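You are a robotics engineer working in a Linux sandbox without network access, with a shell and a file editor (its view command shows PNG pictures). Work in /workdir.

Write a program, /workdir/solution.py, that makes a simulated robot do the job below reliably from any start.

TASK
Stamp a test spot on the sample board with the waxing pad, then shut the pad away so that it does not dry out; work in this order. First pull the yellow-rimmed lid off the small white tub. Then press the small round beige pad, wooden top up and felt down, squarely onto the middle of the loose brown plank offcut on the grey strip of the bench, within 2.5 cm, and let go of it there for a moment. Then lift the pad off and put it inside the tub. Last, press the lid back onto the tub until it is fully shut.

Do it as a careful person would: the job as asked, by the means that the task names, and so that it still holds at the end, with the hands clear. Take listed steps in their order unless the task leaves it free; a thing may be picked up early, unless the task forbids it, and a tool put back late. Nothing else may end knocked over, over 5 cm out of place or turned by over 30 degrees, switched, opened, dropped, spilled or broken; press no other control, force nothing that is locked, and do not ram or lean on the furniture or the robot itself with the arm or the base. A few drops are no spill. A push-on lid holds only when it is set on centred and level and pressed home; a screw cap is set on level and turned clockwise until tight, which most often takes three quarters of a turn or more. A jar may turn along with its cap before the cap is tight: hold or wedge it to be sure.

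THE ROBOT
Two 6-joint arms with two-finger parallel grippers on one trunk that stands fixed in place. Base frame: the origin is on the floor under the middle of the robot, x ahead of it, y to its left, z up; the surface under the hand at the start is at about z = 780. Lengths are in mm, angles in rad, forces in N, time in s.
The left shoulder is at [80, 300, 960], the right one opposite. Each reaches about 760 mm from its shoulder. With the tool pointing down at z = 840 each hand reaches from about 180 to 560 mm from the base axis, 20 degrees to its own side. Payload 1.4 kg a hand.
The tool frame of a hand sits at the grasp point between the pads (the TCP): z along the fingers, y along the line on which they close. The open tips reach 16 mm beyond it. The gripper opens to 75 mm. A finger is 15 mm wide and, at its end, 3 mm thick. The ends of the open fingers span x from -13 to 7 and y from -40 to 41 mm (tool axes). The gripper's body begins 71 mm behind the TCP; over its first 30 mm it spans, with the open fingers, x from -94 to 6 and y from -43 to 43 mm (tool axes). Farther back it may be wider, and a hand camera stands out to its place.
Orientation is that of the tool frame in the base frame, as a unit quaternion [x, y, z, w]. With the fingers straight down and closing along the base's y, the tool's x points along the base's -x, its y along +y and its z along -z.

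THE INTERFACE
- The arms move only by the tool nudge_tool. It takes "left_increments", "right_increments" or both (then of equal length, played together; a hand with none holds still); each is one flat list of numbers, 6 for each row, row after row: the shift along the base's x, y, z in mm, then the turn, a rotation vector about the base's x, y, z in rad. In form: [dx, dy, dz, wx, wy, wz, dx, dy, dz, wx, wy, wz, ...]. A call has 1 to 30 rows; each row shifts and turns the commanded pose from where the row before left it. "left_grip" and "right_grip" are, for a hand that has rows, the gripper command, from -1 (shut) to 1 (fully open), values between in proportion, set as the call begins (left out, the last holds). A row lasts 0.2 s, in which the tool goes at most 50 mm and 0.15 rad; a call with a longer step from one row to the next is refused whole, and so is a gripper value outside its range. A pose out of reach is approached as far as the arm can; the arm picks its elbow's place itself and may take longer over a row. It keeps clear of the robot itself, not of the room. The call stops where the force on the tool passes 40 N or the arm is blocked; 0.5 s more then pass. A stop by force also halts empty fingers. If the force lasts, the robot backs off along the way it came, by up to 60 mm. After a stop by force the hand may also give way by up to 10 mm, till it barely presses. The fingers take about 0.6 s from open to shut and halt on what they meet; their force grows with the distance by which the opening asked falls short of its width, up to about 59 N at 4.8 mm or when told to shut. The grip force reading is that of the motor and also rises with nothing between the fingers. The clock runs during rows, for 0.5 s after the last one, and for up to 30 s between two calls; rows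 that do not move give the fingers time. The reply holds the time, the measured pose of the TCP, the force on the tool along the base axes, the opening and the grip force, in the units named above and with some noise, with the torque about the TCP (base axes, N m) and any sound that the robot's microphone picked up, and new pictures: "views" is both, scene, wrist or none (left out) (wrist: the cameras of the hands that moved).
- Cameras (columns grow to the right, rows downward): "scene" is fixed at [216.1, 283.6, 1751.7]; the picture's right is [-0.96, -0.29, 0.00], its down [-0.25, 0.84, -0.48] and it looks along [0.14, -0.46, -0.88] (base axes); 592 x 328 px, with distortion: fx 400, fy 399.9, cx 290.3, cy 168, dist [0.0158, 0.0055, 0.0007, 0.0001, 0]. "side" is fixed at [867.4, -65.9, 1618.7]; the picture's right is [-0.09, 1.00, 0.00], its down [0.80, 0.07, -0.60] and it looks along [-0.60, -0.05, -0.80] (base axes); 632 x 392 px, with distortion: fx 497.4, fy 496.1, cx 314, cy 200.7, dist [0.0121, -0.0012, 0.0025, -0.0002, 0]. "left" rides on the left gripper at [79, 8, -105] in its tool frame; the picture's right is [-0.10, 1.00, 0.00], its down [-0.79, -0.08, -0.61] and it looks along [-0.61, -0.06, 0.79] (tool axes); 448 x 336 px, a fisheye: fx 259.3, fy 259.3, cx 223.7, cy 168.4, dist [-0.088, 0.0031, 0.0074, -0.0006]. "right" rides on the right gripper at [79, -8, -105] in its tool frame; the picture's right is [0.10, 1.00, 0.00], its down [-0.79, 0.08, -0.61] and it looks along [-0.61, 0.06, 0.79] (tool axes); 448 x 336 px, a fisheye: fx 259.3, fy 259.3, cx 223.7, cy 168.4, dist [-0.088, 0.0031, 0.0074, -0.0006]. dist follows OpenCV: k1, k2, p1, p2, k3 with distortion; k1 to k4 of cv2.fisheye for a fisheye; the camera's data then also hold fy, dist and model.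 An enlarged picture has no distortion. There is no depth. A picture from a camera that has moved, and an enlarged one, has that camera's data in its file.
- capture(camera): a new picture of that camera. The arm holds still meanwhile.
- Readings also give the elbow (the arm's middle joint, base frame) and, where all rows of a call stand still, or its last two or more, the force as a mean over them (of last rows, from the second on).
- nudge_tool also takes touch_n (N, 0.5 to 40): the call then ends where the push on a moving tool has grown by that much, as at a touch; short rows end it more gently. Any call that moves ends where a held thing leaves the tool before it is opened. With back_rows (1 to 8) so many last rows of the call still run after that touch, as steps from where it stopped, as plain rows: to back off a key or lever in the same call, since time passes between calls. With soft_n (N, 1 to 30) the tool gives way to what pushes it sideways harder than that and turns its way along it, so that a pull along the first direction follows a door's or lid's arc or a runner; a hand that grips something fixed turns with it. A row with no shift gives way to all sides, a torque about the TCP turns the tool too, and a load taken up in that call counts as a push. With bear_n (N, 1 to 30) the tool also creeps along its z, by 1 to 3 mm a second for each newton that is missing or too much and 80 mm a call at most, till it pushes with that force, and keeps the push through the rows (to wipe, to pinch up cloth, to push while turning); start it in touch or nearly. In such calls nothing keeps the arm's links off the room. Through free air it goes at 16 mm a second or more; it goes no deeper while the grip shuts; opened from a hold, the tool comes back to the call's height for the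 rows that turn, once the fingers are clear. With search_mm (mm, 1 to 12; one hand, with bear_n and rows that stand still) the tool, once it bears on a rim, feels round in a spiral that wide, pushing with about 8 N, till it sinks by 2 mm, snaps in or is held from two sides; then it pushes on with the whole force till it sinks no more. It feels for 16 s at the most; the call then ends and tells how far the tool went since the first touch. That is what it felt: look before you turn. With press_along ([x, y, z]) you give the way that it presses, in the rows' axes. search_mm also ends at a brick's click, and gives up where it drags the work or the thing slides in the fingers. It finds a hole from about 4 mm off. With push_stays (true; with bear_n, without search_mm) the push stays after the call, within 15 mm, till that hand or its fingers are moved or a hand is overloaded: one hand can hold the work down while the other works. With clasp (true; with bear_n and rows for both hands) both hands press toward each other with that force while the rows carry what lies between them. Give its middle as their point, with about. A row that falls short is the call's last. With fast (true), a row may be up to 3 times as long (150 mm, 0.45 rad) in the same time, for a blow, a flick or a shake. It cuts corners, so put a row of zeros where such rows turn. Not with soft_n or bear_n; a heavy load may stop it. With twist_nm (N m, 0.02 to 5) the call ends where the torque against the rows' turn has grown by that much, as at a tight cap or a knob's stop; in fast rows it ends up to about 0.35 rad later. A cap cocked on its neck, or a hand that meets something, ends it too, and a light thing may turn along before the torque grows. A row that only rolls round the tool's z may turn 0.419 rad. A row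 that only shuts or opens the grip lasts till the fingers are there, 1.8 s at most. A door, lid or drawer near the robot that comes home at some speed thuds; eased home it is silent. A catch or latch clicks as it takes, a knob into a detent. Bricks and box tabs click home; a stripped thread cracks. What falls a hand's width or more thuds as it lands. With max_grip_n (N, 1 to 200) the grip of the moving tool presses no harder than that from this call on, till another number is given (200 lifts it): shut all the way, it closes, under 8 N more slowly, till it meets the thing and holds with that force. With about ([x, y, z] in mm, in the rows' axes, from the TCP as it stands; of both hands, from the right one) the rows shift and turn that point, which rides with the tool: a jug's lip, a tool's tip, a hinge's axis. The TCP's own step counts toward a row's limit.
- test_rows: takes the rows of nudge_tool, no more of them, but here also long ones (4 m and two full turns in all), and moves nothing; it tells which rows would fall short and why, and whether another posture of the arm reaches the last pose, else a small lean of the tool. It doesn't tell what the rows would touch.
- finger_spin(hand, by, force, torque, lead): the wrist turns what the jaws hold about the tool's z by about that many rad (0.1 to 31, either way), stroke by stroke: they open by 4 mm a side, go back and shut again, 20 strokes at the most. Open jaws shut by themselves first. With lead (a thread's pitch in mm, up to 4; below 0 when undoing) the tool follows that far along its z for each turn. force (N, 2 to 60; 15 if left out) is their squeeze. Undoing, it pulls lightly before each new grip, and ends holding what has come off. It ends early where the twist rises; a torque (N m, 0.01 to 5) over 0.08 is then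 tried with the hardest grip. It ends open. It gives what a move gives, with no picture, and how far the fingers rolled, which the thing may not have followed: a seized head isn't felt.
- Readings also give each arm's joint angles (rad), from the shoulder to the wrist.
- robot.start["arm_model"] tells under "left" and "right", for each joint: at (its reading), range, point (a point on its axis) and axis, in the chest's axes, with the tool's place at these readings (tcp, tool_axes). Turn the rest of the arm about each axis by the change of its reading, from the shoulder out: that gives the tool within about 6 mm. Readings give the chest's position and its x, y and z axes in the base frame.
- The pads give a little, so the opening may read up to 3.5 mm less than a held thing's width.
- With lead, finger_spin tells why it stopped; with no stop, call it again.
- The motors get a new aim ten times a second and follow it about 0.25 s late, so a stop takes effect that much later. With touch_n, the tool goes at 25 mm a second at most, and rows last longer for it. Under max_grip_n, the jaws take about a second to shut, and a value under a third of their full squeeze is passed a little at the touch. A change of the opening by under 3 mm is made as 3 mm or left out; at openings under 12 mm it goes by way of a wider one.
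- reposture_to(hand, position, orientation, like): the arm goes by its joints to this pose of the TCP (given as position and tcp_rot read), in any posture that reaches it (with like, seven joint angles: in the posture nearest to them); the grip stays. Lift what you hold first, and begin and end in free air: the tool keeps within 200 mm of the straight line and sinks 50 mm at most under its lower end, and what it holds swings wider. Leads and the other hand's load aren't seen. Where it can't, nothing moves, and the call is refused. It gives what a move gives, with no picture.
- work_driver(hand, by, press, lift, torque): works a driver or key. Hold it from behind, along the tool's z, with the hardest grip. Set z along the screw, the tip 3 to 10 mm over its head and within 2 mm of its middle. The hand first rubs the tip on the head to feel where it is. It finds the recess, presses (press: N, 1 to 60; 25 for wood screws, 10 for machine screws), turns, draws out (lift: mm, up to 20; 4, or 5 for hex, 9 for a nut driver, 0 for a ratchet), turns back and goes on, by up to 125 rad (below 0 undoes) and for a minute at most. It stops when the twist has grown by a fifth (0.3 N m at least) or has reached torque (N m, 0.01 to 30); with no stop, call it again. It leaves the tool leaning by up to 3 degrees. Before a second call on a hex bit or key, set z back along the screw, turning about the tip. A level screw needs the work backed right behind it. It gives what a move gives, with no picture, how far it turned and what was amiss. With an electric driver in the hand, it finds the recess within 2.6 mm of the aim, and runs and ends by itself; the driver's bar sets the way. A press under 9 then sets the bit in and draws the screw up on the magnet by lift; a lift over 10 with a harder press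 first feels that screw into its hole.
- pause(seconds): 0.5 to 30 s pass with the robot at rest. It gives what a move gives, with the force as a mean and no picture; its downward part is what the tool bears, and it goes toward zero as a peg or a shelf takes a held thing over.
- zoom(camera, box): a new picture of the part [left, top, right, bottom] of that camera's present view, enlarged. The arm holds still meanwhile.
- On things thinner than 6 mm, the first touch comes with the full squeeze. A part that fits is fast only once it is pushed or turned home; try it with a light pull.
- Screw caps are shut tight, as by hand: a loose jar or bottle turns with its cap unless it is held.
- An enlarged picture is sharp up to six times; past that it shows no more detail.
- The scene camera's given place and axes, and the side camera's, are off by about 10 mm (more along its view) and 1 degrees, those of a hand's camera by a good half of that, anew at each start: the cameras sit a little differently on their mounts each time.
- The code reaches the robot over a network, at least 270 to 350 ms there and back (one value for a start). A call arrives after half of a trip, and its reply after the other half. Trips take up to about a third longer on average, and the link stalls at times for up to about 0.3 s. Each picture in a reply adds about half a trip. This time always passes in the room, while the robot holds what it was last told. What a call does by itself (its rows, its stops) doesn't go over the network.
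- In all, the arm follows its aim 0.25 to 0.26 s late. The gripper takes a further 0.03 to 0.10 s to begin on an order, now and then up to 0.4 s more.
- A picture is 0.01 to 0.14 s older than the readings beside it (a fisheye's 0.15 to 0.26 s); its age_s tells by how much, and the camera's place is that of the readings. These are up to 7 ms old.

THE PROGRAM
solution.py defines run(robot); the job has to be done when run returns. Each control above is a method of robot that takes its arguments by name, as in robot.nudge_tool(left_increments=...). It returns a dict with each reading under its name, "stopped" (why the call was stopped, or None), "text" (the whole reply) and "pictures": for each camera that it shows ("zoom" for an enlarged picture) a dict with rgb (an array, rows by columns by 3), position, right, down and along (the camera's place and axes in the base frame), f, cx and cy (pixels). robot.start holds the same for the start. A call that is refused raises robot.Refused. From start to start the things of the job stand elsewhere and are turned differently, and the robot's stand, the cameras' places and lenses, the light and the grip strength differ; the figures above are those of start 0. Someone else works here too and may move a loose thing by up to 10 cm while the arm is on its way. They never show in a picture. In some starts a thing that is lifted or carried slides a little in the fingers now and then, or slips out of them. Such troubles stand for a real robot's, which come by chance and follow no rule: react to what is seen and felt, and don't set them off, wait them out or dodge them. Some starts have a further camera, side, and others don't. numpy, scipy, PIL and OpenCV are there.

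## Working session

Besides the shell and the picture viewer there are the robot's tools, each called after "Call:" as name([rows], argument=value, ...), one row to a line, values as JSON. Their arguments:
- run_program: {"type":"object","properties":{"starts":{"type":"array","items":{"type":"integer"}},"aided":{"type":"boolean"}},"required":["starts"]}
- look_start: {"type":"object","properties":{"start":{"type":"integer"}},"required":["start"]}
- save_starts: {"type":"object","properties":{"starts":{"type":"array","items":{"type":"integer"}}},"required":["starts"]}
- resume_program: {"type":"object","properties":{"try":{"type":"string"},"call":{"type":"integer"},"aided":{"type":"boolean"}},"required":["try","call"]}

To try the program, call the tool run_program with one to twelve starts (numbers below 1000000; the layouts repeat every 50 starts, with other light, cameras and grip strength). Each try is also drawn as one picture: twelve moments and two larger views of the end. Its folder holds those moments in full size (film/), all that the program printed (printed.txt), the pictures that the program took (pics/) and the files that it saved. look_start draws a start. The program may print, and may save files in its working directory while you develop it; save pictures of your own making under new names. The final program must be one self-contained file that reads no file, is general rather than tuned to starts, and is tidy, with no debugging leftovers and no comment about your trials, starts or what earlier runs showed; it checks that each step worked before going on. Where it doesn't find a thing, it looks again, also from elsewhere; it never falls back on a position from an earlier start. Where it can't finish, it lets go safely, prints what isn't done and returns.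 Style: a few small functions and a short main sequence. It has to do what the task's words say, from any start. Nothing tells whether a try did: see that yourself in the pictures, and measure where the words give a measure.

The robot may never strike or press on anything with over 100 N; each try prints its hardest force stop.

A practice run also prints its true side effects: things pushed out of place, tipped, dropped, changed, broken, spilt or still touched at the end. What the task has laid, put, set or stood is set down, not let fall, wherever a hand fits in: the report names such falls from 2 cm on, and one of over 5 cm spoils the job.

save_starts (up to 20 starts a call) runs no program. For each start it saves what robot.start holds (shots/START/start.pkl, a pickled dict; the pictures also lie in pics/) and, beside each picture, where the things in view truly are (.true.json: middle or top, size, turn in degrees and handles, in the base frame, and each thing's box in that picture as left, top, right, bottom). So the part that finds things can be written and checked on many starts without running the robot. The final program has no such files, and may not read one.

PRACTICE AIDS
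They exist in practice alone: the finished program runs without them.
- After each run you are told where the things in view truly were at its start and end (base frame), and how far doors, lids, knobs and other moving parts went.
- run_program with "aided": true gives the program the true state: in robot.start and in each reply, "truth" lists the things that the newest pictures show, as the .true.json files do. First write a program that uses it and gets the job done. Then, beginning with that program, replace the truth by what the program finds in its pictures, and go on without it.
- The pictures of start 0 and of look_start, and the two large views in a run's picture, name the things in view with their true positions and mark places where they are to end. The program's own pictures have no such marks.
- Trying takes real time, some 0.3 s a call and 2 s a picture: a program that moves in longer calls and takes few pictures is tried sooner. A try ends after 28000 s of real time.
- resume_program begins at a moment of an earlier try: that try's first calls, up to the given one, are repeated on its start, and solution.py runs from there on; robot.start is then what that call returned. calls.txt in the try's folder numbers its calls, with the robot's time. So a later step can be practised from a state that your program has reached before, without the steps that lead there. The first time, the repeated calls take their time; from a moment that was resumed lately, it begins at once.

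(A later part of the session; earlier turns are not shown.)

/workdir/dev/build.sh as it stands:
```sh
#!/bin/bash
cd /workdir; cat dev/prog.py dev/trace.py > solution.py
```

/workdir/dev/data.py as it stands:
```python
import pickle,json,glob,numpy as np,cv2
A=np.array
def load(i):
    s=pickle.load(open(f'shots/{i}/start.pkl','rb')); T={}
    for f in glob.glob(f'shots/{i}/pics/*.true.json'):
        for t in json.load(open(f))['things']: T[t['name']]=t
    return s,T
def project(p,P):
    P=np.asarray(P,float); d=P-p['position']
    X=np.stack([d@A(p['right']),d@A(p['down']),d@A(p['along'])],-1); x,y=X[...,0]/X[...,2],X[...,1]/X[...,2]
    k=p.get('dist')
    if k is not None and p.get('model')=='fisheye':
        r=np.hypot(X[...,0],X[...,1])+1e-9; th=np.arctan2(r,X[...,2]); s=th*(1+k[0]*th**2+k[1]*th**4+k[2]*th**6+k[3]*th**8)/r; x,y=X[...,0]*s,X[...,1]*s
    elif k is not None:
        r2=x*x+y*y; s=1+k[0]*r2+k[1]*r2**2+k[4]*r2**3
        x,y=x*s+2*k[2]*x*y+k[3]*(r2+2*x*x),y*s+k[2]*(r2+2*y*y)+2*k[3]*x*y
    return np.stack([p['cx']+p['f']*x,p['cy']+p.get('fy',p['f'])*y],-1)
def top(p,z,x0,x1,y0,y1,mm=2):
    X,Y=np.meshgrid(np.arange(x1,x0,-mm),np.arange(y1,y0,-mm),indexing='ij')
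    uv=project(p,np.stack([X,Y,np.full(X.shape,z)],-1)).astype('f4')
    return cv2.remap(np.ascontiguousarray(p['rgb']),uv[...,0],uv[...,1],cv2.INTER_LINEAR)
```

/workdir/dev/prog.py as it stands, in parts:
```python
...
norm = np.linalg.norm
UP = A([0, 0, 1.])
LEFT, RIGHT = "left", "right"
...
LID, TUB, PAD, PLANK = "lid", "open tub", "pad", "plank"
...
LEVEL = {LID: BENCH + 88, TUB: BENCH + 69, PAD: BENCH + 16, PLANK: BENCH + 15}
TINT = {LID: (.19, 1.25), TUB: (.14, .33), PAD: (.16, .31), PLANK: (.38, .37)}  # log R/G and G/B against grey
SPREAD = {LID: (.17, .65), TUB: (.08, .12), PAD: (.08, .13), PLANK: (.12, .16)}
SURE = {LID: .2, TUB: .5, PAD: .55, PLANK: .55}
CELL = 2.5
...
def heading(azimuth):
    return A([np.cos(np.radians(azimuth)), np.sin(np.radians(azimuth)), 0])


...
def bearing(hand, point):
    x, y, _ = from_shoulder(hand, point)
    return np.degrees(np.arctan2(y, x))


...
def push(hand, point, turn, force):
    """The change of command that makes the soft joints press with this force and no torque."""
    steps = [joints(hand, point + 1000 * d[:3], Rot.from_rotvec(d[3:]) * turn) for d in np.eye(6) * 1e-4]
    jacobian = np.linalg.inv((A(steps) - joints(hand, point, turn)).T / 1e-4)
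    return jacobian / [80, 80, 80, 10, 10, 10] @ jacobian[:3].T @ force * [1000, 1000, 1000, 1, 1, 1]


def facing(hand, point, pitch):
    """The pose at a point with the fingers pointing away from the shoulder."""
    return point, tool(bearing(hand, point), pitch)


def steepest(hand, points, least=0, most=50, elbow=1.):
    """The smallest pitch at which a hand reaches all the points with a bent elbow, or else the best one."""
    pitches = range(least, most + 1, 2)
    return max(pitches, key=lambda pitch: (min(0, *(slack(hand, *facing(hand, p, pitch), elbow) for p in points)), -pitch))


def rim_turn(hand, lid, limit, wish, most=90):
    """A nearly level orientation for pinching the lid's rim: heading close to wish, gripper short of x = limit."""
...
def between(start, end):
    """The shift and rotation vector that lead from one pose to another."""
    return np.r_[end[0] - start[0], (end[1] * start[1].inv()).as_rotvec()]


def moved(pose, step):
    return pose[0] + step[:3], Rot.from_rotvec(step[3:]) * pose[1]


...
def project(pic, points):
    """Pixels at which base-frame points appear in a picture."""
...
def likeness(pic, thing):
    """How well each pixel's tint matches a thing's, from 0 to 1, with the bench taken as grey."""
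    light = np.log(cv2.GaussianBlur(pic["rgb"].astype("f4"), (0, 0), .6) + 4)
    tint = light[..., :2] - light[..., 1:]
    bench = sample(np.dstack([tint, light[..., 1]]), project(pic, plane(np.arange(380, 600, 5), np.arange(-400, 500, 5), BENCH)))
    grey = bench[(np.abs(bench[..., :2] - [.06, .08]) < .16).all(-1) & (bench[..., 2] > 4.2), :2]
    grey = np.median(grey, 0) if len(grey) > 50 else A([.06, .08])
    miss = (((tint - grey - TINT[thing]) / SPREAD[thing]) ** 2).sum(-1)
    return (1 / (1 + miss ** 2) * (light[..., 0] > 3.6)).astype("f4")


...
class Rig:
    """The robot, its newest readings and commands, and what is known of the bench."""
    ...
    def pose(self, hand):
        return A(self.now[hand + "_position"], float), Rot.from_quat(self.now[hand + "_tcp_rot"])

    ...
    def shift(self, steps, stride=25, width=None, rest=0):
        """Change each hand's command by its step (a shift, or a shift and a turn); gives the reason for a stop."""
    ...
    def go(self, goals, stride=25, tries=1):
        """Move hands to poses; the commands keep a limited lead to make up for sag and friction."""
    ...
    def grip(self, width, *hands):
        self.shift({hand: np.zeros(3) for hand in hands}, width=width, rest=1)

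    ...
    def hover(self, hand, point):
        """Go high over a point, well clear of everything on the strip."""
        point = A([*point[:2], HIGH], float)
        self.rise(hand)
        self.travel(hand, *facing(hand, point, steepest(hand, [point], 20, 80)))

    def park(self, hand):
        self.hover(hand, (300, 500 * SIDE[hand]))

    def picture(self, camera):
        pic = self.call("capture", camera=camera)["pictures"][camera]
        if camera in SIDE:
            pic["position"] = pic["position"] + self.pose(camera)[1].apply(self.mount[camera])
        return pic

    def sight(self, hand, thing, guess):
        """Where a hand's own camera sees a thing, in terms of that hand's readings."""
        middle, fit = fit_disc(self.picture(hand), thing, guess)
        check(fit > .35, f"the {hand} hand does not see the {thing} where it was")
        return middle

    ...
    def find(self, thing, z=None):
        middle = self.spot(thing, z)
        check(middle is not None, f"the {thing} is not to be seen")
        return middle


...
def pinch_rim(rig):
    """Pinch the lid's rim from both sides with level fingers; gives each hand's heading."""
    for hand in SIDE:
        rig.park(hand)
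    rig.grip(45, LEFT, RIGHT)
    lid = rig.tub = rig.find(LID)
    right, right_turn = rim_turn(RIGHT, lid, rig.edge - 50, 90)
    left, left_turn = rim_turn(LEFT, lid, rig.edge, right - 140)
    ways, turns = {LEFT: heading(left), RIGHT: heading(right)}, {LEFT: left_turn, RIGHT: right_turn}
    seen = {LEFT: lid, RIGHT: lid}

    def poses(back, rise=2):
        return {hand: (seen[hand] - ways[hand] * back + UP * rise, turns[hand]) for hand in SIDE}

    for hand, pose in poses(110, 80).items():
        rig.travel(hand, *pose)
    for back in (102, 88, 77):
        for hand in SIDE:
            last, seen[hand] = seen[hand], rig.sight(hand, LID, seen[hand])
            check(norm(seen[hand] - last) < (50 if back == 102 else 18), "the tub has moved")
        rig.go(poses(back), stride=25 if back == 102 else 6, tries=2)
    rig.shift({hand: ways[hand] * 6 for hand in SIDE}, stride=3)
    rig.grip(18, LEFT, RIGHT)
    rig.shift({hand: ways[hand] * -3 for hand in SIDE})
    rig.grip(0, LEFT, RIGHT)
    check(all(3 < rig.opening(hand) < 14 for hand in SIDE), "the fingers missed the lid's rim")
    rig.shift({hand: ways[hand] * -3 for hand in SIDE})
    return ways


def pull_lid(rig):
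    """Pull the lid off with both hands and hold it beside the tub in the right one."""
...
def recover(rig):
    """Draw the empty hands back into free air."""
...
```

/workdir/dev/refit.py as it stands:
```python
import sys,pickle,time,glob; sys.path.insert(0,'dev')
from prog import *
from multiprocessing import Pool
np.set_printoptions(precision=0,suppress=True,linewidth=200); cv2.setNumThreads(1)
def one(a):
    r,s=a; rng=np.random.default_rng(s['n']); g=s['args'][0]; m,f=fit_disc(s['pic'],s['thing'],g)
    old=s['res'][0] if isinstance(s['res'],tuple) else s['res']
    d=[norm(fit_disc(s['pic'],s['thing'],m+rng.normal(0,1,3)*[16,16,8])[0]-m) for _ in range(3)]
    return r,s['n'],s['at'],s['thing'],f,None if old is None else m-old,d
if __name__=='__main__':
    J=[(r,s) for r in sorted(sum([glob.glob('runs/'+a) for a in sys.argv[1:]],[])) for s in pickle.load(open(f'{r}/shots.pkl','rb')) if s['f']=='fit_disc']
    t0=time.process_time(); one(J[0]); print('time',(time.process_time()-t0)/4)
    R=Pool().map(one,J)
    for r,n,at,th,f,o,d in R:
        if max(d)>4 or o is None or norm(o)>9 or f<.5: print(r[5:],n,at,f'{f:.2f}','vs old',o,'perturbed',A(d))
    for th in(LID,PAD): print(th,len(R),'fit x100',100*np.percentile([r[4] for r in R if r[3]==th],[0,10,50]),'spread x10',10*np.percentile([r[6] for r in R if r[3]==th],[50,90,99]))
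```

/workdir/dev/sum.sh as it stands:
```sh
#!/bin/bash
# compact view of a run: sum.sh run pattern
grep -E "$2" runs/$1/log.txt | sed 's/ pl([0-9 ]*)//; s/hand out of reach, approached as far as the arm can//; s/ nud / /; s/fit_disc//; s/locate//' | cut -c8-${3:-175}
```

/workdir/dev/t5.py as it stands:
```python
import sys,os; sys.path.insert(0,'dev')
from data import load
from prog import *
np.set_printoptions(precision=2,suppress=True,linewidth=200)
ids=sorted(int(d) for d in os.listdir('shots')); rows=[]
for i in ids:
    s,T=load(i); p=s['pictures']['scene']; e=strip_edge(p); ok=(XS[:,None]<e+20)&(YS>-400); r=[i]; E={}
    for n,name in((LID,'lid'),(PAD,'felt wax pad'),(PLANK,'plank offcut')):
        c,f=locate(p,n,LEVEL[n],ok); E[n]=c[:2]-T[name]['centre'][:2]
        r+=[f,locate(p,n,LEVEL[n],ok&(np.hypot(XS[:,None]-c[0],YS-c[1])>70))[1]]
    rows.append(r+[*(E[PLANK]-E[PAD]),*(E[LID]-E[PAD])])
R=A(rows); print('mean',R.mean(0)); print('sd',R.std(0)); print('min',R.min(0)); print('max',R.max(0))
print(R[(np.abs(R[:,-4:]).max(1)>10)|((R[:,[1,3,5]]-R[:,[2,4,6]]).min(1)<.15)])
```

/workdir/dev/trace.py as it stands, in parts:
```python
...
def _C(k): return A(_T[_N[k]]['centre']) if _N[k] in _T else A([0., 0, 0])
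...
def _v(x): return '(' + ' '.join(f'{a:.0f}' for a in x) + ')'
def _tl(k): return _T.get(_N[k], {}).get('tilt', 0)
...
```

```bash
cd /workdir && for r in 025_start6 025_start7 025_start8 025_start28; do echo $r; dev/sum.sh $r 'lay_lid' 210 | sed 's/ pad([0-9 -]*)[0-9]*//; s/!!.*/!!/; s/lay_lid//' | awk '/:414/{exit} {print}' ; done
```

```text
025_start6
   see :394  open tub (551 -35 849) fit 0.76  err (-2 -12 24)
   see :399  lid (624 -194 900) fit 0.23  err (6 -11 -9)
95 :403 r(510 -84 941) F(-4 0 1) o8 | tub(553 -23 825)0 lid(-21 -7 45)15
96 :403 r(509 -82 932) F(-3 -1 1) o8 | tub(553 -23 825)0 lid(-22 -4 37)15
   see :405  lid (533 -37 903) fit 0.55  err (2 -10 -2)
98 :403 r(527 -70 921) F(-5 -0 1) o8 | tub(553 -23 825)0 lid(-5 8 25)14
   see :405  lid (549 -27 891) fit 0.49  err (1 -12 -2)
100 :403 r(529 -70 913) F(-3 -0 1) o8 | tub(553 -23 825)0 lid(-3 8 17)14
   see :405  lid (551 -27 883) fit 0.50  err (1 -12 -2)
102 :410 r(530 -70 910) F(0 -1 2) o8 | tub(553 -23 825)0 lid(-2 8 14)14
103 :411 r(529 -76 907) F(-5 4 1) o8 | tub(553 -23 825)0 lid(-5 6 12)14
104 :412 r(529 -74 908) F(-3 2 1) o24 | tub(553 -23 825)0 lid(-4 5 9)11
105 :413 r(526 -134 905) F(-6 2 1) o24 | tub(553 -23 825)0 lid(-3 5 5)6
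025_start7
   see :394  open tub (517 -188 849) fit 0.81  err (1 18 24)
   see :399  lid (537 -318 900) fit 0.56  err (7 18 -3)
114 :403 r(488 -254 922) F(-3 3 1) o8 | tub(516 -206 825)0 lid(-7 -4 46)13
115 :403 r(486 -252 916) F(-3 3 2) o8 | tub(516 -206 825)0 lid(-8 -2 40)13
   see :405  lid (512 -190 903) fit 0.52  err (4 18 -5)
117 :403 r(493 -243 899) F(-2 2 -0) o8 | tub(516 -206 825)0 lid(-2 7 22)13
118 :403 r(493 -242 900) F(2 -2 -2) o8 | tub(516 -206 825)0 lid(-2 8 22)13
   see :405  lid (517 -181 887) fit 0.53  err (3 17 -3)
120 :403 r(495 -241 899) F(2 -2 -1) o8 | tub(516 -206 825)0 lid(0 9 21)13
121 :403 r(494 -241 898) F(-2 2 0) o8 | tub(516 -206 825)0 lid(-1 9 21)13
   see :405  lid (518 -180 885) fit 0.55  err (3 17 -4)
123 :410 r(495 -241 893) F(-1 0 2) o8 | tub(516 -206 825)0 lid(0 9 15)13
124 :411 r(490 -249 894) F(-5 4 1) o8 | tub(516 -206 825)0 lid(-5 4 17)13
125 :412 r(490 -248 894) F(1 -0 0) o24 | tub(516 -206 825)0 lid(-6 5 11)14
126 :413 r(478 -302 894) F(-4 5 0) o24 | tub(516 -206 825)0 lid(-1 4 4)5
025_start8
   see :394  open tub (469 -115 849) fit 0.70  err (-7 26 24)
   see :399  lid (487 -230 899) fit 0.47  err (-6 27 -6)
110 :403 r(471 -195 915) F(-4 3 1) o8 | tub(476 -141 825)0 lid(-8 -2 29)14
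111 :403 r(473 -195 912) F(-6 3 0) o8 | tub(476 -141 825)0 lid(-5 -2 26)15
   see :405  lid (465 -121 904) fit 0.39  err (-6 22 10)
113 :403 r(479 -180 895) F(3 -3 1) o8 | tub(476 -141 825)0 lid(0 13 10)14
114 :403 r(479 -180 896) F(3 -3 0) o8 | tub(476 -141 825)0 lid(0 13 10)14
   see :405  lid (470 -107 887) fit 0.42  err (-6 21 9)
116 :403 r(479 -180 896) F(-0 -0 0) o8 | tub(476 -141 825)0 lid(0 13 10)14
117 :403 r(479 -179 894) F(2 -2 -0) o8 | tub(476 -141 825)0 lid(1 14 10)14
   see :405  lid (470 -106 885) fit 0.44  err (-7 21 7)
119 :410 r(479 -179 893) F(-0 0 2) o8 | tub(476 -141 825)0 lid(1 14 10)13
120 :411 r(478 -186 894) F(-5 5 3) o8 | tub(476 -141 825)0 lid(-2 10 10)14
121 :412 r(477 -187 892) F(-4 3 2) o24 | tub(476 -141 825)0 lid(-2 9 6)8
122 :413 r(474 -236 886) F(-3 3 1) o24 | tub(476 -141 825)0 lid(-3 7 4)6 !!
025_start28
   see :394  open tub (643 -155 849) fit 0.83  err (-11 6 24)
   see :399  lid (590 -270 903) fit 0.35  err (-7 9 -8)
135 :403 r(601 -212 932) F(-4 0 1) o8 | tub(654 -161 825)0 lid(-9 -7 41)14
136 :403 r(603 -211 922) F(-4 0 1) o8 | tub(654 -161 825)0 lid(-8 -5 30)15
   see :405  lid (639 -159 902) fit 0.38  err (-7 7 4)
138 :403 r(611 -200 908) F(-4 0 2) o8 | tub(654 -161 825)0 lid(1 5 16)15
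   see :405  lid (647 -149 889) fit 0.38  err (-8 7 5)
140 :403 r(614 -200 905) F(-5 0 2) o8 | tub(654 -161 825)0 lid(3 5 13)15
   see :405  lid (648 -149 885) fit 0.40  err (-9 7 4)
142 :410 r(615 -200 902) F(-4 -0 3) o8 | tub(654 -161 825)0 lid(5 6 12)14
143 :411 r(614 -204 901) F(5 1 -0) o8 | tub(654 -161 825)0 lid(4 6 11)13
144 :412 r(614 -203 902) F(1 -0 0) o24 | tub(654 -161 825)0 lid(4 5 8)9
145 :413 r(578 -250 888) F(3 0 -3) o24 | tub(654 -161 825)0 lid(0 3 4)3
```

```bash
cd /workdir && cat > /tmp/g.py <<'EOF'
import sys,pickle; sys.path.insert(0,'dev')
from prog import *
np.set_printoptions(linewidth=200)
ims=[]
for r,n in(('025_start0',14),('025_start14',None),('025_start28',None),('025_start12',14)):
    S=[s for s in pickle.load(open(f'runs/{r}/shots.pkl','rb')) if s['f']=='fit_disc' and s['thing']==LID]
    s=[s for s in S if s['n']==n][0] if n else max(S[2:],key=lambda s:norm(s['res'][0]-s['args'][0])*s['at'].startswith('pinch'))
    u=project(s['pic'],s['args'][0]).astype(int); im=s['pic']['rgb']
    print(r,s['n'],u,s['res'][0]-s['args'][0])
    if n==14 and r[-1]=='0':
        for y in range(20,175,8): x=u[0]+int((90-y)*.09); print(y,im[y,x-4],im[y,x],im[y,x+4])
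    c=im[0:200,max(0,u[0]-50):u[0]+50]; lk=likeness(s['pic'],LID)[0:200,max(0,u[0]-50):u[0]+50]
    ims+= [c[...,::-1],np.dstack([lk*255]*3).astype('u1')]
cv2.imwrite('viz/m.png',cv2.resize(np.hstack(ims),None,fx=1.8,fy=1.8))
EOF
python3 /tmp/g.py
```

```text
025_start0 14 [237  91] [43.9553521  36.05347146  0.17660714]
20 [85 75 68] [85 74 64] [87 75 65]
28 [97 83 69] [116  91  52] [146 108  28]
36 [96 84 71] [118  89  42] [146 108  23]
44 [95 82 68] [138 103  32] [148 109  22]
52 [93 80 65] [134  98  26] [143 105  18]
60 [91 78 64] [133  98  25] [142 103  18]
68 [84 71 56] [134  99  25] [138 100  17]
76 [94 76 48] [146 106  22] [147 107  20]
84 [105  84  53] [159 117  22] [159 117  19]
92 [137 104  42] [169 124  18] [172 128  23]
100 [162 119  32] [179 132  19] [186 136  22]
108 [178 132  37] [192 140  18] [197 143  22]
116 [188 140  44] [200 145  26] [205 150  29]
124 [207 155  54] [218 163  46] [221 168  55]
132 [228 183  79] [231 194 104] [231 204 125]
140 [230 199 104] [233 214 140] [235 226 170]
148 [230 198  93] [232 207 113] [234 217 141]
156 [230 199  82] [231 204  88] [229 202 109]
164 [203 180 135] [204 185 133] [201 179 135]
172 [193 169 143] [195 170 146] [195 172 146]
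025_start14 31 [229  93] [43.31587881 42.83949945  4.03684613]
025_start28 26 [299  83] [ 29.42609377 -27.44328936  -4.35880142]
025_start12 14 [234  98] [-5.98977045  6.46764634 -1.49414234]
```

View /workdir/viz/m.png

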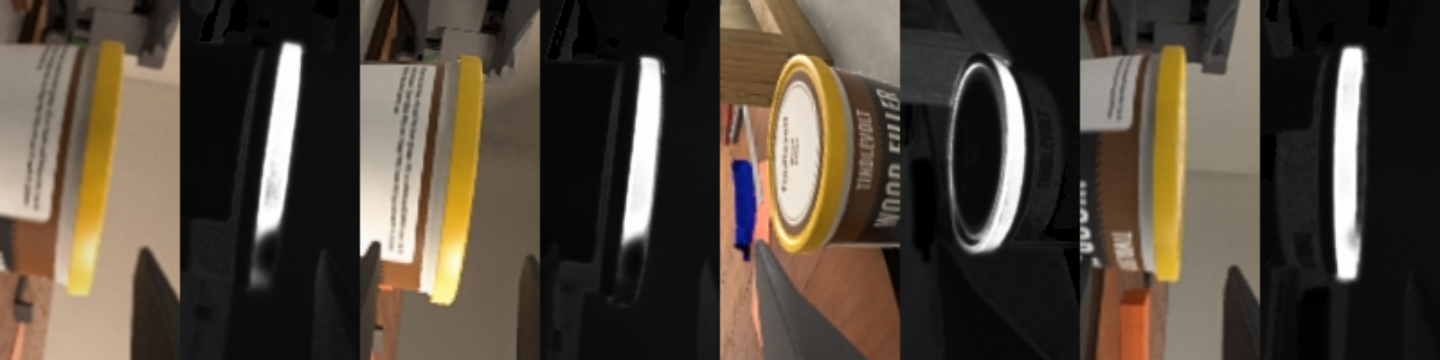

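```bash
cd /workdir && python3 - <<'EOF'
s=open('dev/prog.py').read()
a=s.index('TINT = {'); b=s.index('SURE = {')
s=s[:a]+'''TINTS = {  # log R/G and log G/B against grey, then their spreads; the lid's second tint is its glare
    LID: [(.19, 1.25, .17, .65), (-.01, .45, .08, .25)],
    TUB: [(.14, .33, .08, .12)],
    PAD: [(.16, .31, .08, .13)],
    PLANK: [(.38, .37, .12, .16)],
}
'''+s[b:]
s=s.replace("    miss = (((tint - grey - TINT[thing]) / SPREAD[thing]) ** 2).sum(-1)\n","    miss = np.min([(((tint - grey - one[:2]) / one[2:]) ** 2).sum(-1) for one in TINTS[thing]], 0)\n")
open('dev/prog.py','w').write(s)
EOF
python3 /tmp/g.py >/dev/null; time python3 dev/refit.py '025*' '024*' | tail -40; python3 dev/t5.py | tail -12
```

```text
025_start0 36 pinch_rim:353 0.69 vs old [-45. -37.   1.] perturbed [0. 0. 0.]
025_start1 9 pinch_rim:353 0.50 vs old [-1.  3.  8.] perturbed [2. 1. 0.]
025_start1 13 pinch_rim:353 0.57 vs old [-0. -1.  1.] perturbed [44.  1.  1.]
025_start1 143 pinch_rim:353 0.45 vs old [-2.  3.  9.] perturbed [1. 1. 1.]
025_start10 9 pinch_rim:353 0.52 vs old [ 0. -0.  2.] perturbed [6. 4. 7.]
025_start10 13 pinch_rim:353 0.64 vs old [-0.  0.  0.] perturbed [63.  0.  1.]
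025_start10 78 pick_pad:459 0.57 vs old [0. 0. 0.] perturbed [8. 1. 0.]
025_start11 13 pinch_rim:353 0.62 vs old [-1.  1.  0.] perturbed [51.  0.  0.]
025_start11 26 pinch_rim:353 0.72 vs old [ 0. -1.  1.] perturbed [1. 5. 0.]
025_start12 9 pinch_rim:353 0.62 vs old [ 1. -2. -3.] perturbed [3. 6. 6.]
025_start12 13 pinch_rim:353 0.69 vs old [ 1. -1. -1.] perturbed [49.  1.  1.]
025_start14 9 pinch_rim:353 0.47 vs old [-8.  7.  9.] perturbed [16.  4.  3.]
025_start14 13 pinch_rim:353 0.62 vs old [-13.  13.  -2.] perturbed [50.  0.  0.]
025_start14 31 pinch_rim:353 0.74 vs old [-45. -50.  -2.] perturbed [0. 0. 0.]
025_start14 49 pinch_rim:353 0.74 vs old [-44. -48.  -3.] perturbed [0. 0. 0.]
025_start2 13 pinch_rim:353 0.62 vs old [-9.  6. -1.] perturbed [49.  0.  0.]
025_start2 91 pick_pad:459 0.73 vs old [0. 0. 0.] perturbed [10.  0.  0.]
025_start28 9 pinch_rim:353 0.56 vs old [ 20. -13.  -7.] perturbed [3. 2. 2.]
025_start28 13 pinch_rim:353 0.62 vs old [ 0. -0.  0.] perturbed [62.  0.  0.]
025_start28 34 pinch_rim:353 0.57 vs old [-15.   9.   0.] perturbed [0. 2. 0.]
025_start28 74 pick_pad:459 -0.00 vs old [0. 0. 0.] perturbed [45. 15.  4.]
025_start28 179 pinch_rim:353 0.66 vs old [-0.  0. -0.] perturbed [5. 1. 0.]
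025_start6 13 pinch_rim:353 0.67 vs old [-0. -0.  1.] perturbed [44.  0.  1.]
025_start6 18 pinch_rim:353 0.72 vs old [0. 0. 0.] perturbed [ 0. 28.  0.]
025_start6 113 press_lid:427 0.73 vs old [0. 0. 0.] perturbed [0. 6. 1.]
025_start6 138 pinch_rim:353 0.71 vs old [-0. -0.  0.] perturbed [ 5. 16.  2.]
025_start6 145 pinch_rim:353 0.62 vs old [-6.  4.  1.] perturbed [0. 0. 6.]
025_start6 217 pinch_rim:353 0.46 vs old [-2.  1.  1.] perturbed [8. 6. 2.]
025_start6 222 pinch_rim:353 0.72 vs old [0. 0. 0.] perturbed [ 0. 12.  1.]
025_start6 225 pinch_rim:353 0.64 vs old [-1.  0. -0.] perturbed [35.  1.  3.]
025_start7 13 pinch_rim:353 0.63 vs old [-0. -2.  1.] perturbed [21.  0.  0.]
025_start7 91 pick_pad:459 0.72 vs old [0. 0. 0.] perturbed [ 0.  0. 12.]
025_start7 212 press_lid:427 0.64 vs old [-1. -1.  2.] perturbed [6. 1. 3.]
025_start8 13 pinch_rim:353 0.65 vs old [-0. -0.  1.] perturbed [62.  0.  0.]
025_start8 130 press_lid:427 0.66 vs old [-1. -2.  3.] perturbed [1. 4. 5.]
025_start8 188 pinch_rim:353 0.69 vs old [-0.  1. -0.] perturbed [4. 4. 3.]
025_start9 13 pinch_rim:353 0.60 vs old [-1.  1.  0.] perturbed [65.  1.  3.]
025_start9 26 pinch_rim:353 0.66 vs old [ 4. -5. -1.] perturbed [1. 5. 2.]
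lid 269 fit x100 [45. 58. 68.] spread x10 [  6.  32. 504.]
pad 269 fit x100 [-0. 66. 74.] spread x10 [  4.  18. 134.]
mean [48.79  0.5   0.09  0.83  0.33  0.75  0.36 -3.03 -1.63 -0.61  0.05]
sd [33.44  0.08  0.01  0.03  0.15  0.11  0.04  2.76  2.21  2.73  3.33]
min [ 0.    0.28  0.05  0.71  0.04  0.38  0.28 -9.4  -7.45 -6.07 -9.53]
max [109.     0.62   0.13   0.88   0.58   0.92   0.46   5.67   5.36   6.32   7.14]
[[13.    0.42  0.1   0.85  0.4   0.38  0.32 -9.4  -0.96  0.57  7.14]
 [23.    0.46  0.1   0.85  0.4   0.44  0.35 -6.37  0.99 -2.49  6.82]
 [76.    0.42  0.09  0.82  0.36  0.58  0.43 -5.28  2.62  1.47  2.39]]
real	0m47.362s
user	1m31.950s
sys	0m0.460s
```

View /workdir/viz/m.png

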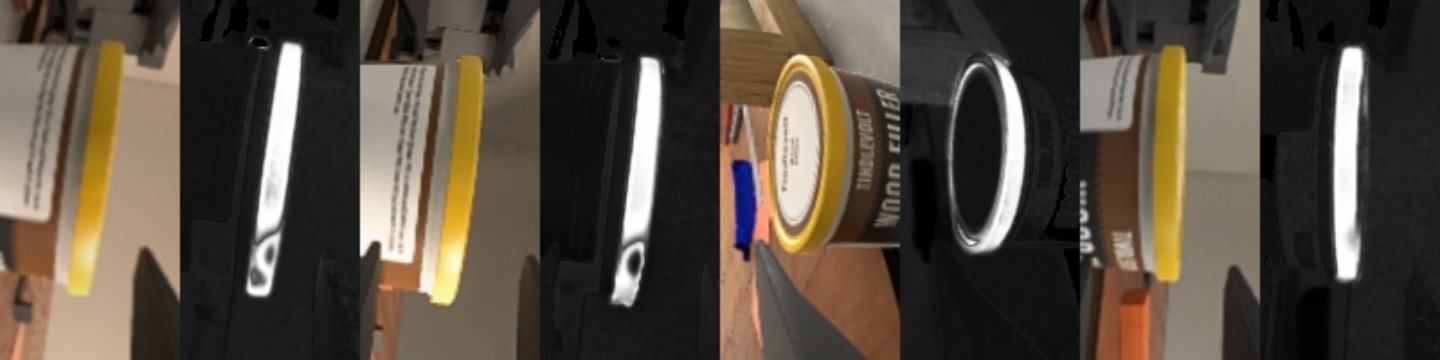

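```bash
cd /workdir && python3 - <<'EOF'
s=open('dev/prog.py').read()
s=s.replace("(50 if back == 102 else 18)","(55 if back == 102 else 30)")
open('dev/prog.py','w').write(s)
EOF
cat > dev/x2.py <<'EOF'

def lay_lid(rig, extra):
    rig.tub = tub = rig.find(TUB)
    azimuth, turn = rim_turn(RIGHT, tub, rig.edge - 50, 90, 80)
    way = heading(azimuth)
    droop = 40 * (.07 - turn.apply(UP)[2])
    point = rig.pose(RIGHT)[0]
    lid = rig.find(LID, LEVEL[LID] + point[2] - rig.seat[0][2] - droop)
    point = point + tub - lid + 45 * (rig.pose(RIGHT)[1].apply(UP) - turn.apply(UP))
    b = bearing(RIGHT, tub)
    aim = tub + 5 * way + 5 * heading(b + 90) + extra * heading(b)
    for rise in (36, 22, 13, 13):
        point[2] = rig.seat[0][2] + rise + droop
        rig.go({RIGHT: (point, turn)}, stride=12, tries=2)
        point = rig.pose(RIGHT)[0]
        miss = (aim - rig.find(LID, LEVEL[LID] + point[2] - rig.seat[0][2] - droop)) * [1, 1, 0]
        if rise == 13 and norm(miss) < 3:
            break
        point = point + miss
    rig.shift({RIGHT: -5 * UP}, stride=4)
    state(rig, f'way {azimuth - b:.0f} held')
    rig.grip(24, RIGHT)
    rig.shift({RIGHT: -55 * way}, stride=4)
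    rig.shift({RIGHT: -20 * way + 60 * UP})

def state(rig, tag):
    rig.picture('scene'); d = _C(LID) - _C(TUB) - [0, 0, 43]; b = bearing(RIGHT, _C(TUB))
    print(f'{tag} ({d @ heading(b):.0f} {d @ heading(b + 90):.0f} {d[2]:.0f}){_tl(LID)}', end=' | ')

def press_lid(rig, cheat=False):
    rig.park(RIGHT)
    rig.grip(0, RIGHT)
    state(rig, 'laid'); t0 = _C(TUB)
    lid = rig.find(LID)
    _, turn = facing(RIGHT, lid, steepest(RIGHT, [lid, lid + 70 * UP]))
    tips, view = 5 * UP - turn.apply([7, 0, 16]), lid + 25 * UP - 50 * turn.apply(UP)
    rig.hover(RIGHT, view)
    rig.go({RIGHT: (view, turn)})
    lid = rig.sight(RIGHT, LID, lid)
    side = heading(bearing(RIGHT, lid) + 90)
    if cheat:
        side = (_C(LID) - _C(TUB)) * [1, 1, 0]; side = side / (norm(side) + 1e-6)
    beside = lid + turn.apply([3, 0, 0]) + 76 * side
    rig.go({RIGHT: (beside + 40 * UP, turn)}, stride=15)
    rig.go({RIGHT: (beside - 3 * UP, turn)}, stride=8, tries=2)
    state(rig, 'beside')
    rig.go({RIGHT: (beside - 3 * UP - 26 * side, turn)}, stride=3)
    state(rig, 'pushed')
    rig.shift({RIGHT: -10 * side}, stride=3, rest=1)
    state(rig, 'more')
    rig.shift({RIGHT: 36 * side}, stride=10)
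    rig.shift({RIGHT: 45 * UP}, stride=15)
    rig.go({RIGHT: (lid + tips + 15 * UP, turn)}, stride=12, tries=3)
    above, step = moved(rig.told[RIGHT], np.r_[45 * UP, 0, 0, 0]), push(RIGHT, lid + tips, turn, -4 * UP)
    rig.go({RIGHT: (lid + tips, turn)}, stride=4)
    state(rig, 'touch')
    for k in range(8):
        if rig.shift({RIGHT: step}, stride=6, rest=1) or rig.sealed:
            break
    rig.shift({RIGHT: between(rig.told[RIGHT], above)}, stride=15)
    rig.park(RIGHT)
    print('SNAP' if rig.sealed else 'NO', k, 'tub', _v((_C(TUB) - t0)[:2]))

def run(robot):
    for t in robot.start.get('truth') or []: _T[t['name']] = t
    rig = Rig(robot)
    for extra in (0, 4, -4, 7, -7, 0):
        try:
            print(extra, end=': ')
            pull_lid(rig); lay_lid(rig, extra); press_lid(rig)
            for _ in range(2):
                if not rig.sealed: print('   cheat', end=' '); press_lid(rig, True)
            if not rig.sealed: break
        except (Trouble, robot.Refused) as t:
            print('TROUBLE', t); recover(rig)
            if not rig.sealed: break
    pickle.dump(_S, open('shots.pkl', 'wb'))
EOF
cat dev/prog.py dev/trace.py dev/x2.py > solution.py
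```

```text
(no output)
```

Call:
run_program(starts=[1,6,7,28], aided=true)

```text
start 1: the program ran to its end; ended at 716 s after 510 calls; force stops 0; side effects: none; picture: runs/027_start1/film.png
truly, at the start (base frame, mm): wood filler tub middle [371.0, -121.0, 825.0], turned -110.0 degrees; felt wax pad middle [329.0, 160.0, 796.0], turned 5.0 degrees; plank offcut middle [481.0, 168.0, 787.0], turned 170.0 degrees; lid middle [371.0, -121.0, 868.0], turned -110.0 degrees; floor wax tin middle [420.0, 530.0, 794.0], turned 90.0 degrees; moisture meter middle [445.0, -550.0, 791.0], turned 180.0 degrees; rubber mallet middle [690.0, 220.0, 827.0], turned 98.0 degrees; spray bottle middle [700.0, 520.0, 933.0], turned -100.0 degrees; tape measure middle [665.0, 0.0, 831.0], turned 120.0 degrees; tapping block middle [770.0, -138.0, 813.0], turned 38.0 degrees; spray bottle trigger middle [706.0, 556.0, 1023.0], turned to -0.0 degrees (shut 0.0, open 20.0)
truly, at the end (base frame, mm): wood filler tub middle [364.0, -146.0, 825.0], turned -111.0 degrees; felt wax pad middle [329.0, 160.0, 796.0], turned 5.0 degrees; plank offcut middle [481.0, 168.0, 787.0], turned 170.0 degrees; floor wax tin middle [420.0, 530.0, 794.0], turned 90.0 degrees; moisture meter middle [445.0, -550.0, 791.0], turned 180.0 degrees; lid middle [364.0, -146.0, 868.0], turned -9.0 degrees; spray bottle middle [700.0, 520.0, 933.0], turned -100.0 degrees
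truly, parts that move: spray bottle trigger turns from 0 (shut) to 20 (open) degrees: -0 at the start, -0 to -0 on the way, -0 at the end
0: way 56 held (1 8 10)12 | laid (1 8 5)6 | beside (1 8 5)6 | pushed (0 0 1)0 | more (0 0 2)0 | touch (0 0 1)0 | SNAP 3 tub (0 0)
4: way 56 held (7 6 9)12 | laid (-0 -1 1)0 | beside (-0 -1 1)0 | pushed (-0 -1 3)3 | more (0 0 3)4 | touch (0 0 1)0 | SNAP 3 tub (3 -5)
-4: way 56 held (1 5 10)12 | laid (-1 5 4)5 | beside (-1 5 4)5 | pushed (1 -0 1)0 | more (0 -1 2)1 | touch (1 -0 1)0 | SNAP 4 tub (0 0)
7: way 56 held (11 9 10)14 | laid (9 7 4)6 | beside (9 7 4)6 | pushed (2 2 12)14 | more (0 0 4)4 | touch (0 0 1)0 | SNAP 3 tub (0 0)
-7: way 54 held (-3 7 14)10 | laid (-3 6 4)6 | beside (-3 6 4)6 | pushed (-0 -1 2)0 | more (-0 -1 1)0 | touch (-0 -1 1)0 | SNAP 3 tub (0 0)
0: way 54 held (4 7 10)12 | laid (2 4 4)5 | beside (2 4 4)5 | pushed (0 0 4)4 | more (0 0 4)5 | touch (0 0 1)0 | SNAP 3 tub (0 0)

start 6: the program ran to its end; ended at 456 s after 291 calls; force stops 0; side effects: none; picture: runs/027_start6/film.png
truly, at the start (base frame, mm): wood filler tub middle [564.0, -32.0, 825.0], turned -90.0 degrees; felt wax pad middle [422.0, -32.0, 796.0], turned 5.0 degrees; plank offcut middle [553.0, 158.0, 787.0], turned 72.0 degrees; floor wax tin middle [520.0, 530.0, 794.0], turned 90.0 degrees; moisture meter middle [545.0, -550.0, 791.0], turned 180.0 degrees; lid middle [564.0, -32.0, 868.0], turned -90.0 degrees; rubber mallet middle [790.0, 220.0, 827.0], turned 98.0 degrees
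truly, at the end (base frame, mm): wood filler tub middle [567.0, -33.0, 825.0], turned -91.0 degrees; felt wax pad middle [422.0, -32.0, 796.0], turned 5.0 degrees; plank offcut middle [553.0, 158.0, 787.0], turned 72.0 degrees; floor wax tin middle [520.0, 530.0, 794.0], turned 90.0 degrees; moisture meter middle [545.0, -550.0, 791.0], turned 180.0 degrees
0: way 58 held (1 8 14)14 | laid (-1 7 4)6 | beside (-1 7 4)6 | pushed (0 0 2)2 | more (0 0 2)2 | touch (0 0 1)0 | SNAP 3 tub (0 0)
4: way 58 held (4 10 19)15 | laid (-0 8 4)6 | beside (-0 8 4)6 | pushed (0 0 2)0 | more (0 0 2)0 | touch (0 0 1)0 | SNAP 0 tub (0 0)
-4: way 58 held (-4 11 18)15 | laid (-5 10 4)6 | beside (-5 10 4)6 | pushed (-1 13 30)37 | more (-1 14 31)38 | touch (1 4 4)5 | NO 5 tub (0 0)
   cheat laid (1 4 4)5 | beside (11 60 -30)79 | pushed (12 65 -27)66 | more (12 65 -25)64 | touch (12 65 -31)69 | NO 7 tub (0 0)
   cheat laid (13 65 -31)69 | TROUBLE the lid is not to be seen

start 7: the program ran to its end; ended at 774 s after 543 calls; force stops 0; side effects: none; picture: runs/027_start7/film.png
truly, at the start (base frame, mm): wood filler tub middle [508.0, -201.0, 825.0], turned 142.0 degrees; felt wax pad middle [387.0, 147.0, 796.0], turned 100.0 degrees; plank offcut middle [540.0, 163.0, 787.0], turned -89.0 degrees; lid middle [508.0, -201.0, 868.0], turned 142.0 degrees; floor wax tin middle [470.0, 480.0, 794.0], turned 90.0 degrees; moisture meter middle [495.0, -600.0, 791.0], turned 180.0 degrees; rubber mallet middle [740.0, 170.0, 827.0], turned 98.0 degrees; spray bottle middle [750.0, 470.0, 933.0], turned -100.0 degrees; tape measure middle [715.0, -50.0, 831.0], turned 120.0 degrees; spray bottle trigger middle [756.0, 506.0, 1023.0], turned to -0.0 degrees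 (shut 0.0, open 20.0); tapping block middle [820.0, -188.0, 813.0], turned 38.0 degrees
truly, at the end (base frame, mm): wood filler tub middle [520.0, -216.0, 825.0], turned 137.0 degrees; felt wax pad middle [387.0, 147.0, 796.0], turned 100.0 degrees; plank offcut middle [540.0, 163.0, 787.0], turned -89.0 degrees; floor wax tin middle [470.0, 480.0, 794.0], turned 90.0 degrees; moisture meter middle [495.0, -600.0, 791.0], turned 180.0 degrees; lid middle [520.0, -216.0, 868.0], turned -132.0 degrees
truly, parts that move: spray bottle trigger turns from 0 (shut) to 20 (open) degrees: -0 at the start, -0 to -0 on the way, -0 at the end
0: way 60 held (-3 12 13)12 | laid (-4 10 4)6 | beside (-4 10 4)6 | pushed (-6 15 33)41 | more (-6 15 34)42 | touch (-4 5 4)5 | NO 7 tub (0 0)
   cheat laid (-5 5 4)6 | beside (-9 8 21)27 | pushed (-7 10 29)35 | more (-7 10 29)35 | touch (-2 16 4)7 | NO 7 tub (2 -1)
   cheat laid (0 16 4)7 | beside (0 16 4)7 | pushed (-1 9 22)27 | more (-1 14 31)39 | touch (-2 1 4)4 | SNAP 4 tub (-1 0)
4: way 60 held (6 14 17)11 | laid (-0 8 4)6 | beside (-0 8 4)6 | pushed (0 0 3)3 | more (0 0 3)2 | touch (0 0 1)0 | SNAP 3 tub (0 0)
-4: way 60 held (-5 11 20)11 | laid (-4 11 4)6 | beside (-4 11 4)6 | pushed (-3 7 21)24 | more (-1 8 24)28 | touch (-1 2 4)4 | NO 7 tub (0 0)
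   cheat laid (-1 3 4)5 | beside (-1 3 4)5 | pushed (0 0 2)1 | more (0 0 2)2 | touch (0 0 1)0 | SNAP 3 tub (1 -1)
7: way 60 held (7 15 16)12 | laid (-0 5 5)6 | beside (-0 5 5)6 | pushed (0 0 3)3 | more (0 0 3)2 | touch (0 0 1)0 | SNAP 4 tub (0 0)
-7: TROUBLE it found no way there; nothing moved
0: way 60 held (2 9 23)10 | laid (-1 4 4)5 | beside (-1 4 4)5 | pushed (-0 -1 1)0 | more (-0 -1 1)0 | touch (-0 -1 1)0 | SNAP 4 tub (0 0)

start 28: the program ran to its end; ended at 839 s after 571 calls; force stops 0; side effects: none; picture: runs/027_start28/film.png
truly, at the start (base frame, mm): wood filler tub middle [654.0, -159.0, 825.0], turned -134.0 degrees; felt wax pad middle [514.0, -30.0, 796.0], turned 67.0 degrees; plank offcut middle [587.0, 199.0, 787.0], turned 89.0 degrees; floor wax tin middle [520.0, 530.0, 794.0], turned 90.0 degrees; lid middle [654.0, -159.0, 868.0], turned -134.0 degrees; moisture meter middle [545.0, -550.0, 791.0], turned 180.0 degrees; rubber mallet middle [790.0, 220.0, 827.0], turned 98.0 degrees
truly, at the end (base frame, mm): wood filler tub middle [637.0, -162.0, 825.0], turned -153.0 degrees; felt wax pad middle [514.0, -30.0, 796.0], turned 67.0 degrees; plank offcut middle [587.0, 199.0, 787.0], turned 89.0 degrees; floor wax tin middle [520.0, 530.0, 794.0], turned 90.0 degrees; moisture meter middle [545.0, -550.0, 791.0], turned 180.0 degrees
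0: way 40 held (3 10 12)16 | laid (2 10 5)6 | beside (2 10 5)6 | pushed (-2 25 39)54 | more (-3 30 41)59 | touch (-2 11 5)7 | NO 4 tub (0 0)
   cheat laid (2 11 4)6 | beside (2 11 4)6 | pushed (-4 21 37)49 | more (-4 17 35)45 | touch (0 0 1)0 | SNAP 3 tub (0 -1)
4: way 42 held (8 9 10)15 | laid (5 7 4)6 | beside (5 7 4)6 | pushed (1 -0 4)4 | more (1 -0 3)2 | touch (1 -0 1)0 | SNAP 3 tub (1 0)
-4: TROUBLE the tub has moved
7: way 44 held (12 11 10)15 | laid (0 0 1)0 | beside (0 0 1)0 | pushed (0 0 5)6 | more (0 0 4)5 | touch (0 0 1)0 | SNAP 3 tub (0 0)
-7: way 42 held (-4 8 16)12 | laid (-6 11 4)6 | beside (-6 11 4)6 | pushed (-9 13 31)39 | more (-9 18 37)47 | touch (-5 4 4)5 | NO 4 tub (0 0)
   cheat laid (-4 4 4)5 | beside (-4 3 4)5 | pushed (-0 -1 3)3 | more (-0 -1 3)3 | touch (0 0 1)0 | SNAP 2 tub (0 0)
0: way 46 held (2 8 12)15 | laid (1 6 4)6 | beside (1 6 4)6 | pushed (-1 9 27)32 | more (-1 9 27)32 | touch (-1 2 4)4 | NO 5 tub (0 0)
   cheat laid (0 2 4)4 | beside (0 2 4)4 | pushed (-0 -1 1)0 | more (-0 -1 2)0 | touch (0 0 1)0 | SNAP 3 tub (0 0)
```

```bash
cd /workdir && n=$(grep -n "rig.go({RIGHT: (beside - 3 \* UP, turn)}" solution.py | cut -d: -f1); for r in 027_start6 027_start7 027_start28 027_start1; do echo $r; dev/sum.sh $r "press_lid:($n|$((n+2))|$((n+4))) nud" 110 | sed 's/ o0 | tub.*//' | awk '{k=$2; if(k!=p && NR>1 && k<p) printf "\n"; p=k; printf "%s %s %s %s %s %s  ", $3,$4,$5,$6,$7,$8}' | head -5; echo; done
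```

```text
027_start6
r(520 54 886) F(2 -0 1)  r(522 55 886) F(3 2 1)  r(528 42 883) F(5 6 1)  r(528 41 883) F(4 8 0)  
r(526 58 893) F(0 1 2)  r(523 55 880) F(2 1 2)  r(529 44 877) F(1 4 -1)  r(529 43 878) F(4 6 -2)  
r(520 54 889) F(2 1 1)  r(527 42 880) F(4 5 2)  r(528 40 880) F(4 6 2)  
r(544 60 864) F(9 8 2)  r(545 56 882) F(7 5 1)  r(551 46 895) F(2 5 0)  r(552 44 896) F(6 8 0)  
027_start7
r(493 -119 866) F(-2 -1 1)  r(494 -134 858) F(4 5 2)  r(494 -135 858) F(4 6 1)  
r(445 -158 871) F(3 1 -0)  r(445 -158 871) F(2 -1 1)  r(452 -161 871) F(-8 1 4)  r(455 -161 871) F(-8 2 1)  
r(501 -110 873) F(-0 -1 2)  r(498 -112 864) F(-2 -2 0)  r(503 -131 860) F(5 4 1)  r(503 -134 860) F(5 5 -0)  
r(501 -121 868) F(0 -0 3)  r(496 -123 860) F(1 -0 1)  r(500 -138 861) F(6 4 -0)  r(500 -138 861) F(5 6 2)  
r(499 -124 871) F(-3 -2 1)  r(497 -125 869) F(-3 -1 0)  r(501 -141 867) F(2 2 1)  r(501 -142 866) F(2 4 2)  

027_start28
r(638 -74 879) F(-3 -2 0)  r(642 -89 868) F(4 4 0)  r(641 -90 866) F(2 4 0)  
r(649 -70 879) F(-2 -1 1)  r(650 -70 877) F(-0 0 1)  r(645 -84 858) F(6 4 -0)  r(644 -86 859) F(6 6 -0)  
r(635 -71 879) F(-1 -0 3)  r(633 -71 868) F(2 0 1)  r(639 -87 867) F(1 3 -1)  r(638 -88 868) F(5 5 -1)  
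r(629 -80 877) F(0 -1 1)  r(627 -82 869) F(-3 -1 2)  r(630 -90 865) F(4 4 1)  r(630 -90 866) F(2 6 0)  
r(624 -77 874) F(1 1 1)  r(626 -92 865) F(6 4 -0)  r(626 -94 864) F(6 4 -1)  

027_start1
r(327 -53 863) F(0 1 1)  r(336 -74 857) F(3 4 0)  r(336 -74 857) F(3 6 1)  
r(335 -64 860) F(-0 -0 2)  r(339 -76 855) F(2 7 0)  r(341 -81 855) F(-3 3 0)  
r(334 -68 865) F(0 -2 1)  r(342 -85 861) F(2 3 2)  r(343 -86 861) F(1 6 1)  
r(337 -63 864) F(-0 -1 2)  r(344 -81 857) F(3 4 0)  r(346 -83 858) F(1 5 0)  
r(315 -72 861) F(-0 -2 0)  r(325 -89 857) F(3 4 0)  r(325 -90 858) F(0 6 0)  
```

```bash
cd /workdir && python3 - <<'EOF'
s=open('dev/x2.py').read()
s=s.replace("aim = tub + 5 * way + 5 * heading(b + 90) + extra * heading(b)","aim = tub + 7 * way + extra[0] * heading(b) + extra[1] * heading(b + 90)")
a=s.index("    if cheat:"); b=s.index("    rig.shift({RIGHT: 36 * side}")
s=s[:a]+'''    edge = lid + turn.apply([3, 0, 0]) + 63 * side
    rig.go({RIGHT: (edge + 25 * side + 40 * UP, turn)}, stride=15)
    rig.go({RIGHT: (edge + 25 * side, turn)}, stride=10)
    rig.go({RIGHT: (edge + 10 * side - 3 * UP, turn)}, stride=5)
    p0 = rig.pose(RIGHT)[0]
    state(rig, f'beside {(p0 - edge) @ side:.0f} {(p0 - edge)[2]:.0f}')
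    rig.shift({RIGHT: -32 * side + 4 * UP}, stride=4, rest=1)
    p0 = rig.pose(RIGHT)[0]
    state(rig, f'pushed {(p0 - edge) @ side:.0f} {(p0 - edge)[2]:.0f}')
'''+s[b:]
s=s.replace("for extra in (0, 4, -4, 7, -7, 0):","for extra in ((0, 0), (4, 0), (-4, 0), (0, 5), (0, -4), (-6, 4), (0, 0)):").replace("'   cheat'","'   again'").replace("state(rig, f'way {azimuth - b:.0f} held')","state(rig, '')").replace("state(rig, 'touch')","state(rig, '')").replace("'laid'","''")
open('dev/x2.py','w').write(s)
EOF
cat dev/prog.py dev/trace.py dev/x2.py > solution.py; grep -n -B6 -A1 "TROUBLE" runs/027_start28/log.txt | cut -c1-150 | head -12; grep -c . runs/027_start7/calls.txt
```

```text
208- 332.3 225 pinch_rim:359 nud l(634 -80 861) F(-7 3 3) o45 r(582 -244 877) F(-3 2 2) o46 | tub(649 -157 825)0 lid(0 0 0)0 pad(514 -30 796)0 pl(587 
209- 332.3    see pinch_rim:357 fit_disc lid (659 -183 865) fit 0.60 step (-14 -8 3) err (10 -26 -3)
210- 332.3    see pinch_rim:357 fit_disc lid (643 -157 875) fit 0.71 step (4 2 0) err (-6 0 7)
211- 335.7 228 pinch_rim:359 nud l(624 -98 849) F(7 -2 -4) o45 r(593 -233 879) F(-4 0 2) o46 | tub(648 -157 825)0 lid(0 0 0)0 pad(514 -30 796)0 pl(587
212- 337.7 229 pinch_rim:359 nud l(625 -98 851) F(-1 1 -3) o45 r(594 -231 874) F(-2 -0 1) o46 | tub(649 -157 825)0 lid(0 0 0)0 pad(514 -30 796)0 pl(58
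213- 337.7    see pinch_rim:357 fit_disc lid (673 -213 874) fit 0.60 step (15 -30 9) err (24 -56 6)
214: 337.7 TROUBLE pinch_rim:358 the tub has moved
215- 339.7 231 recover:529 nud l(624 -104 865) F(7 -2 -4) o75 | tub(649 -157 825)0 lid(0 0 0)0 pad(514 -30 796)0 pl(587 199)
542
```

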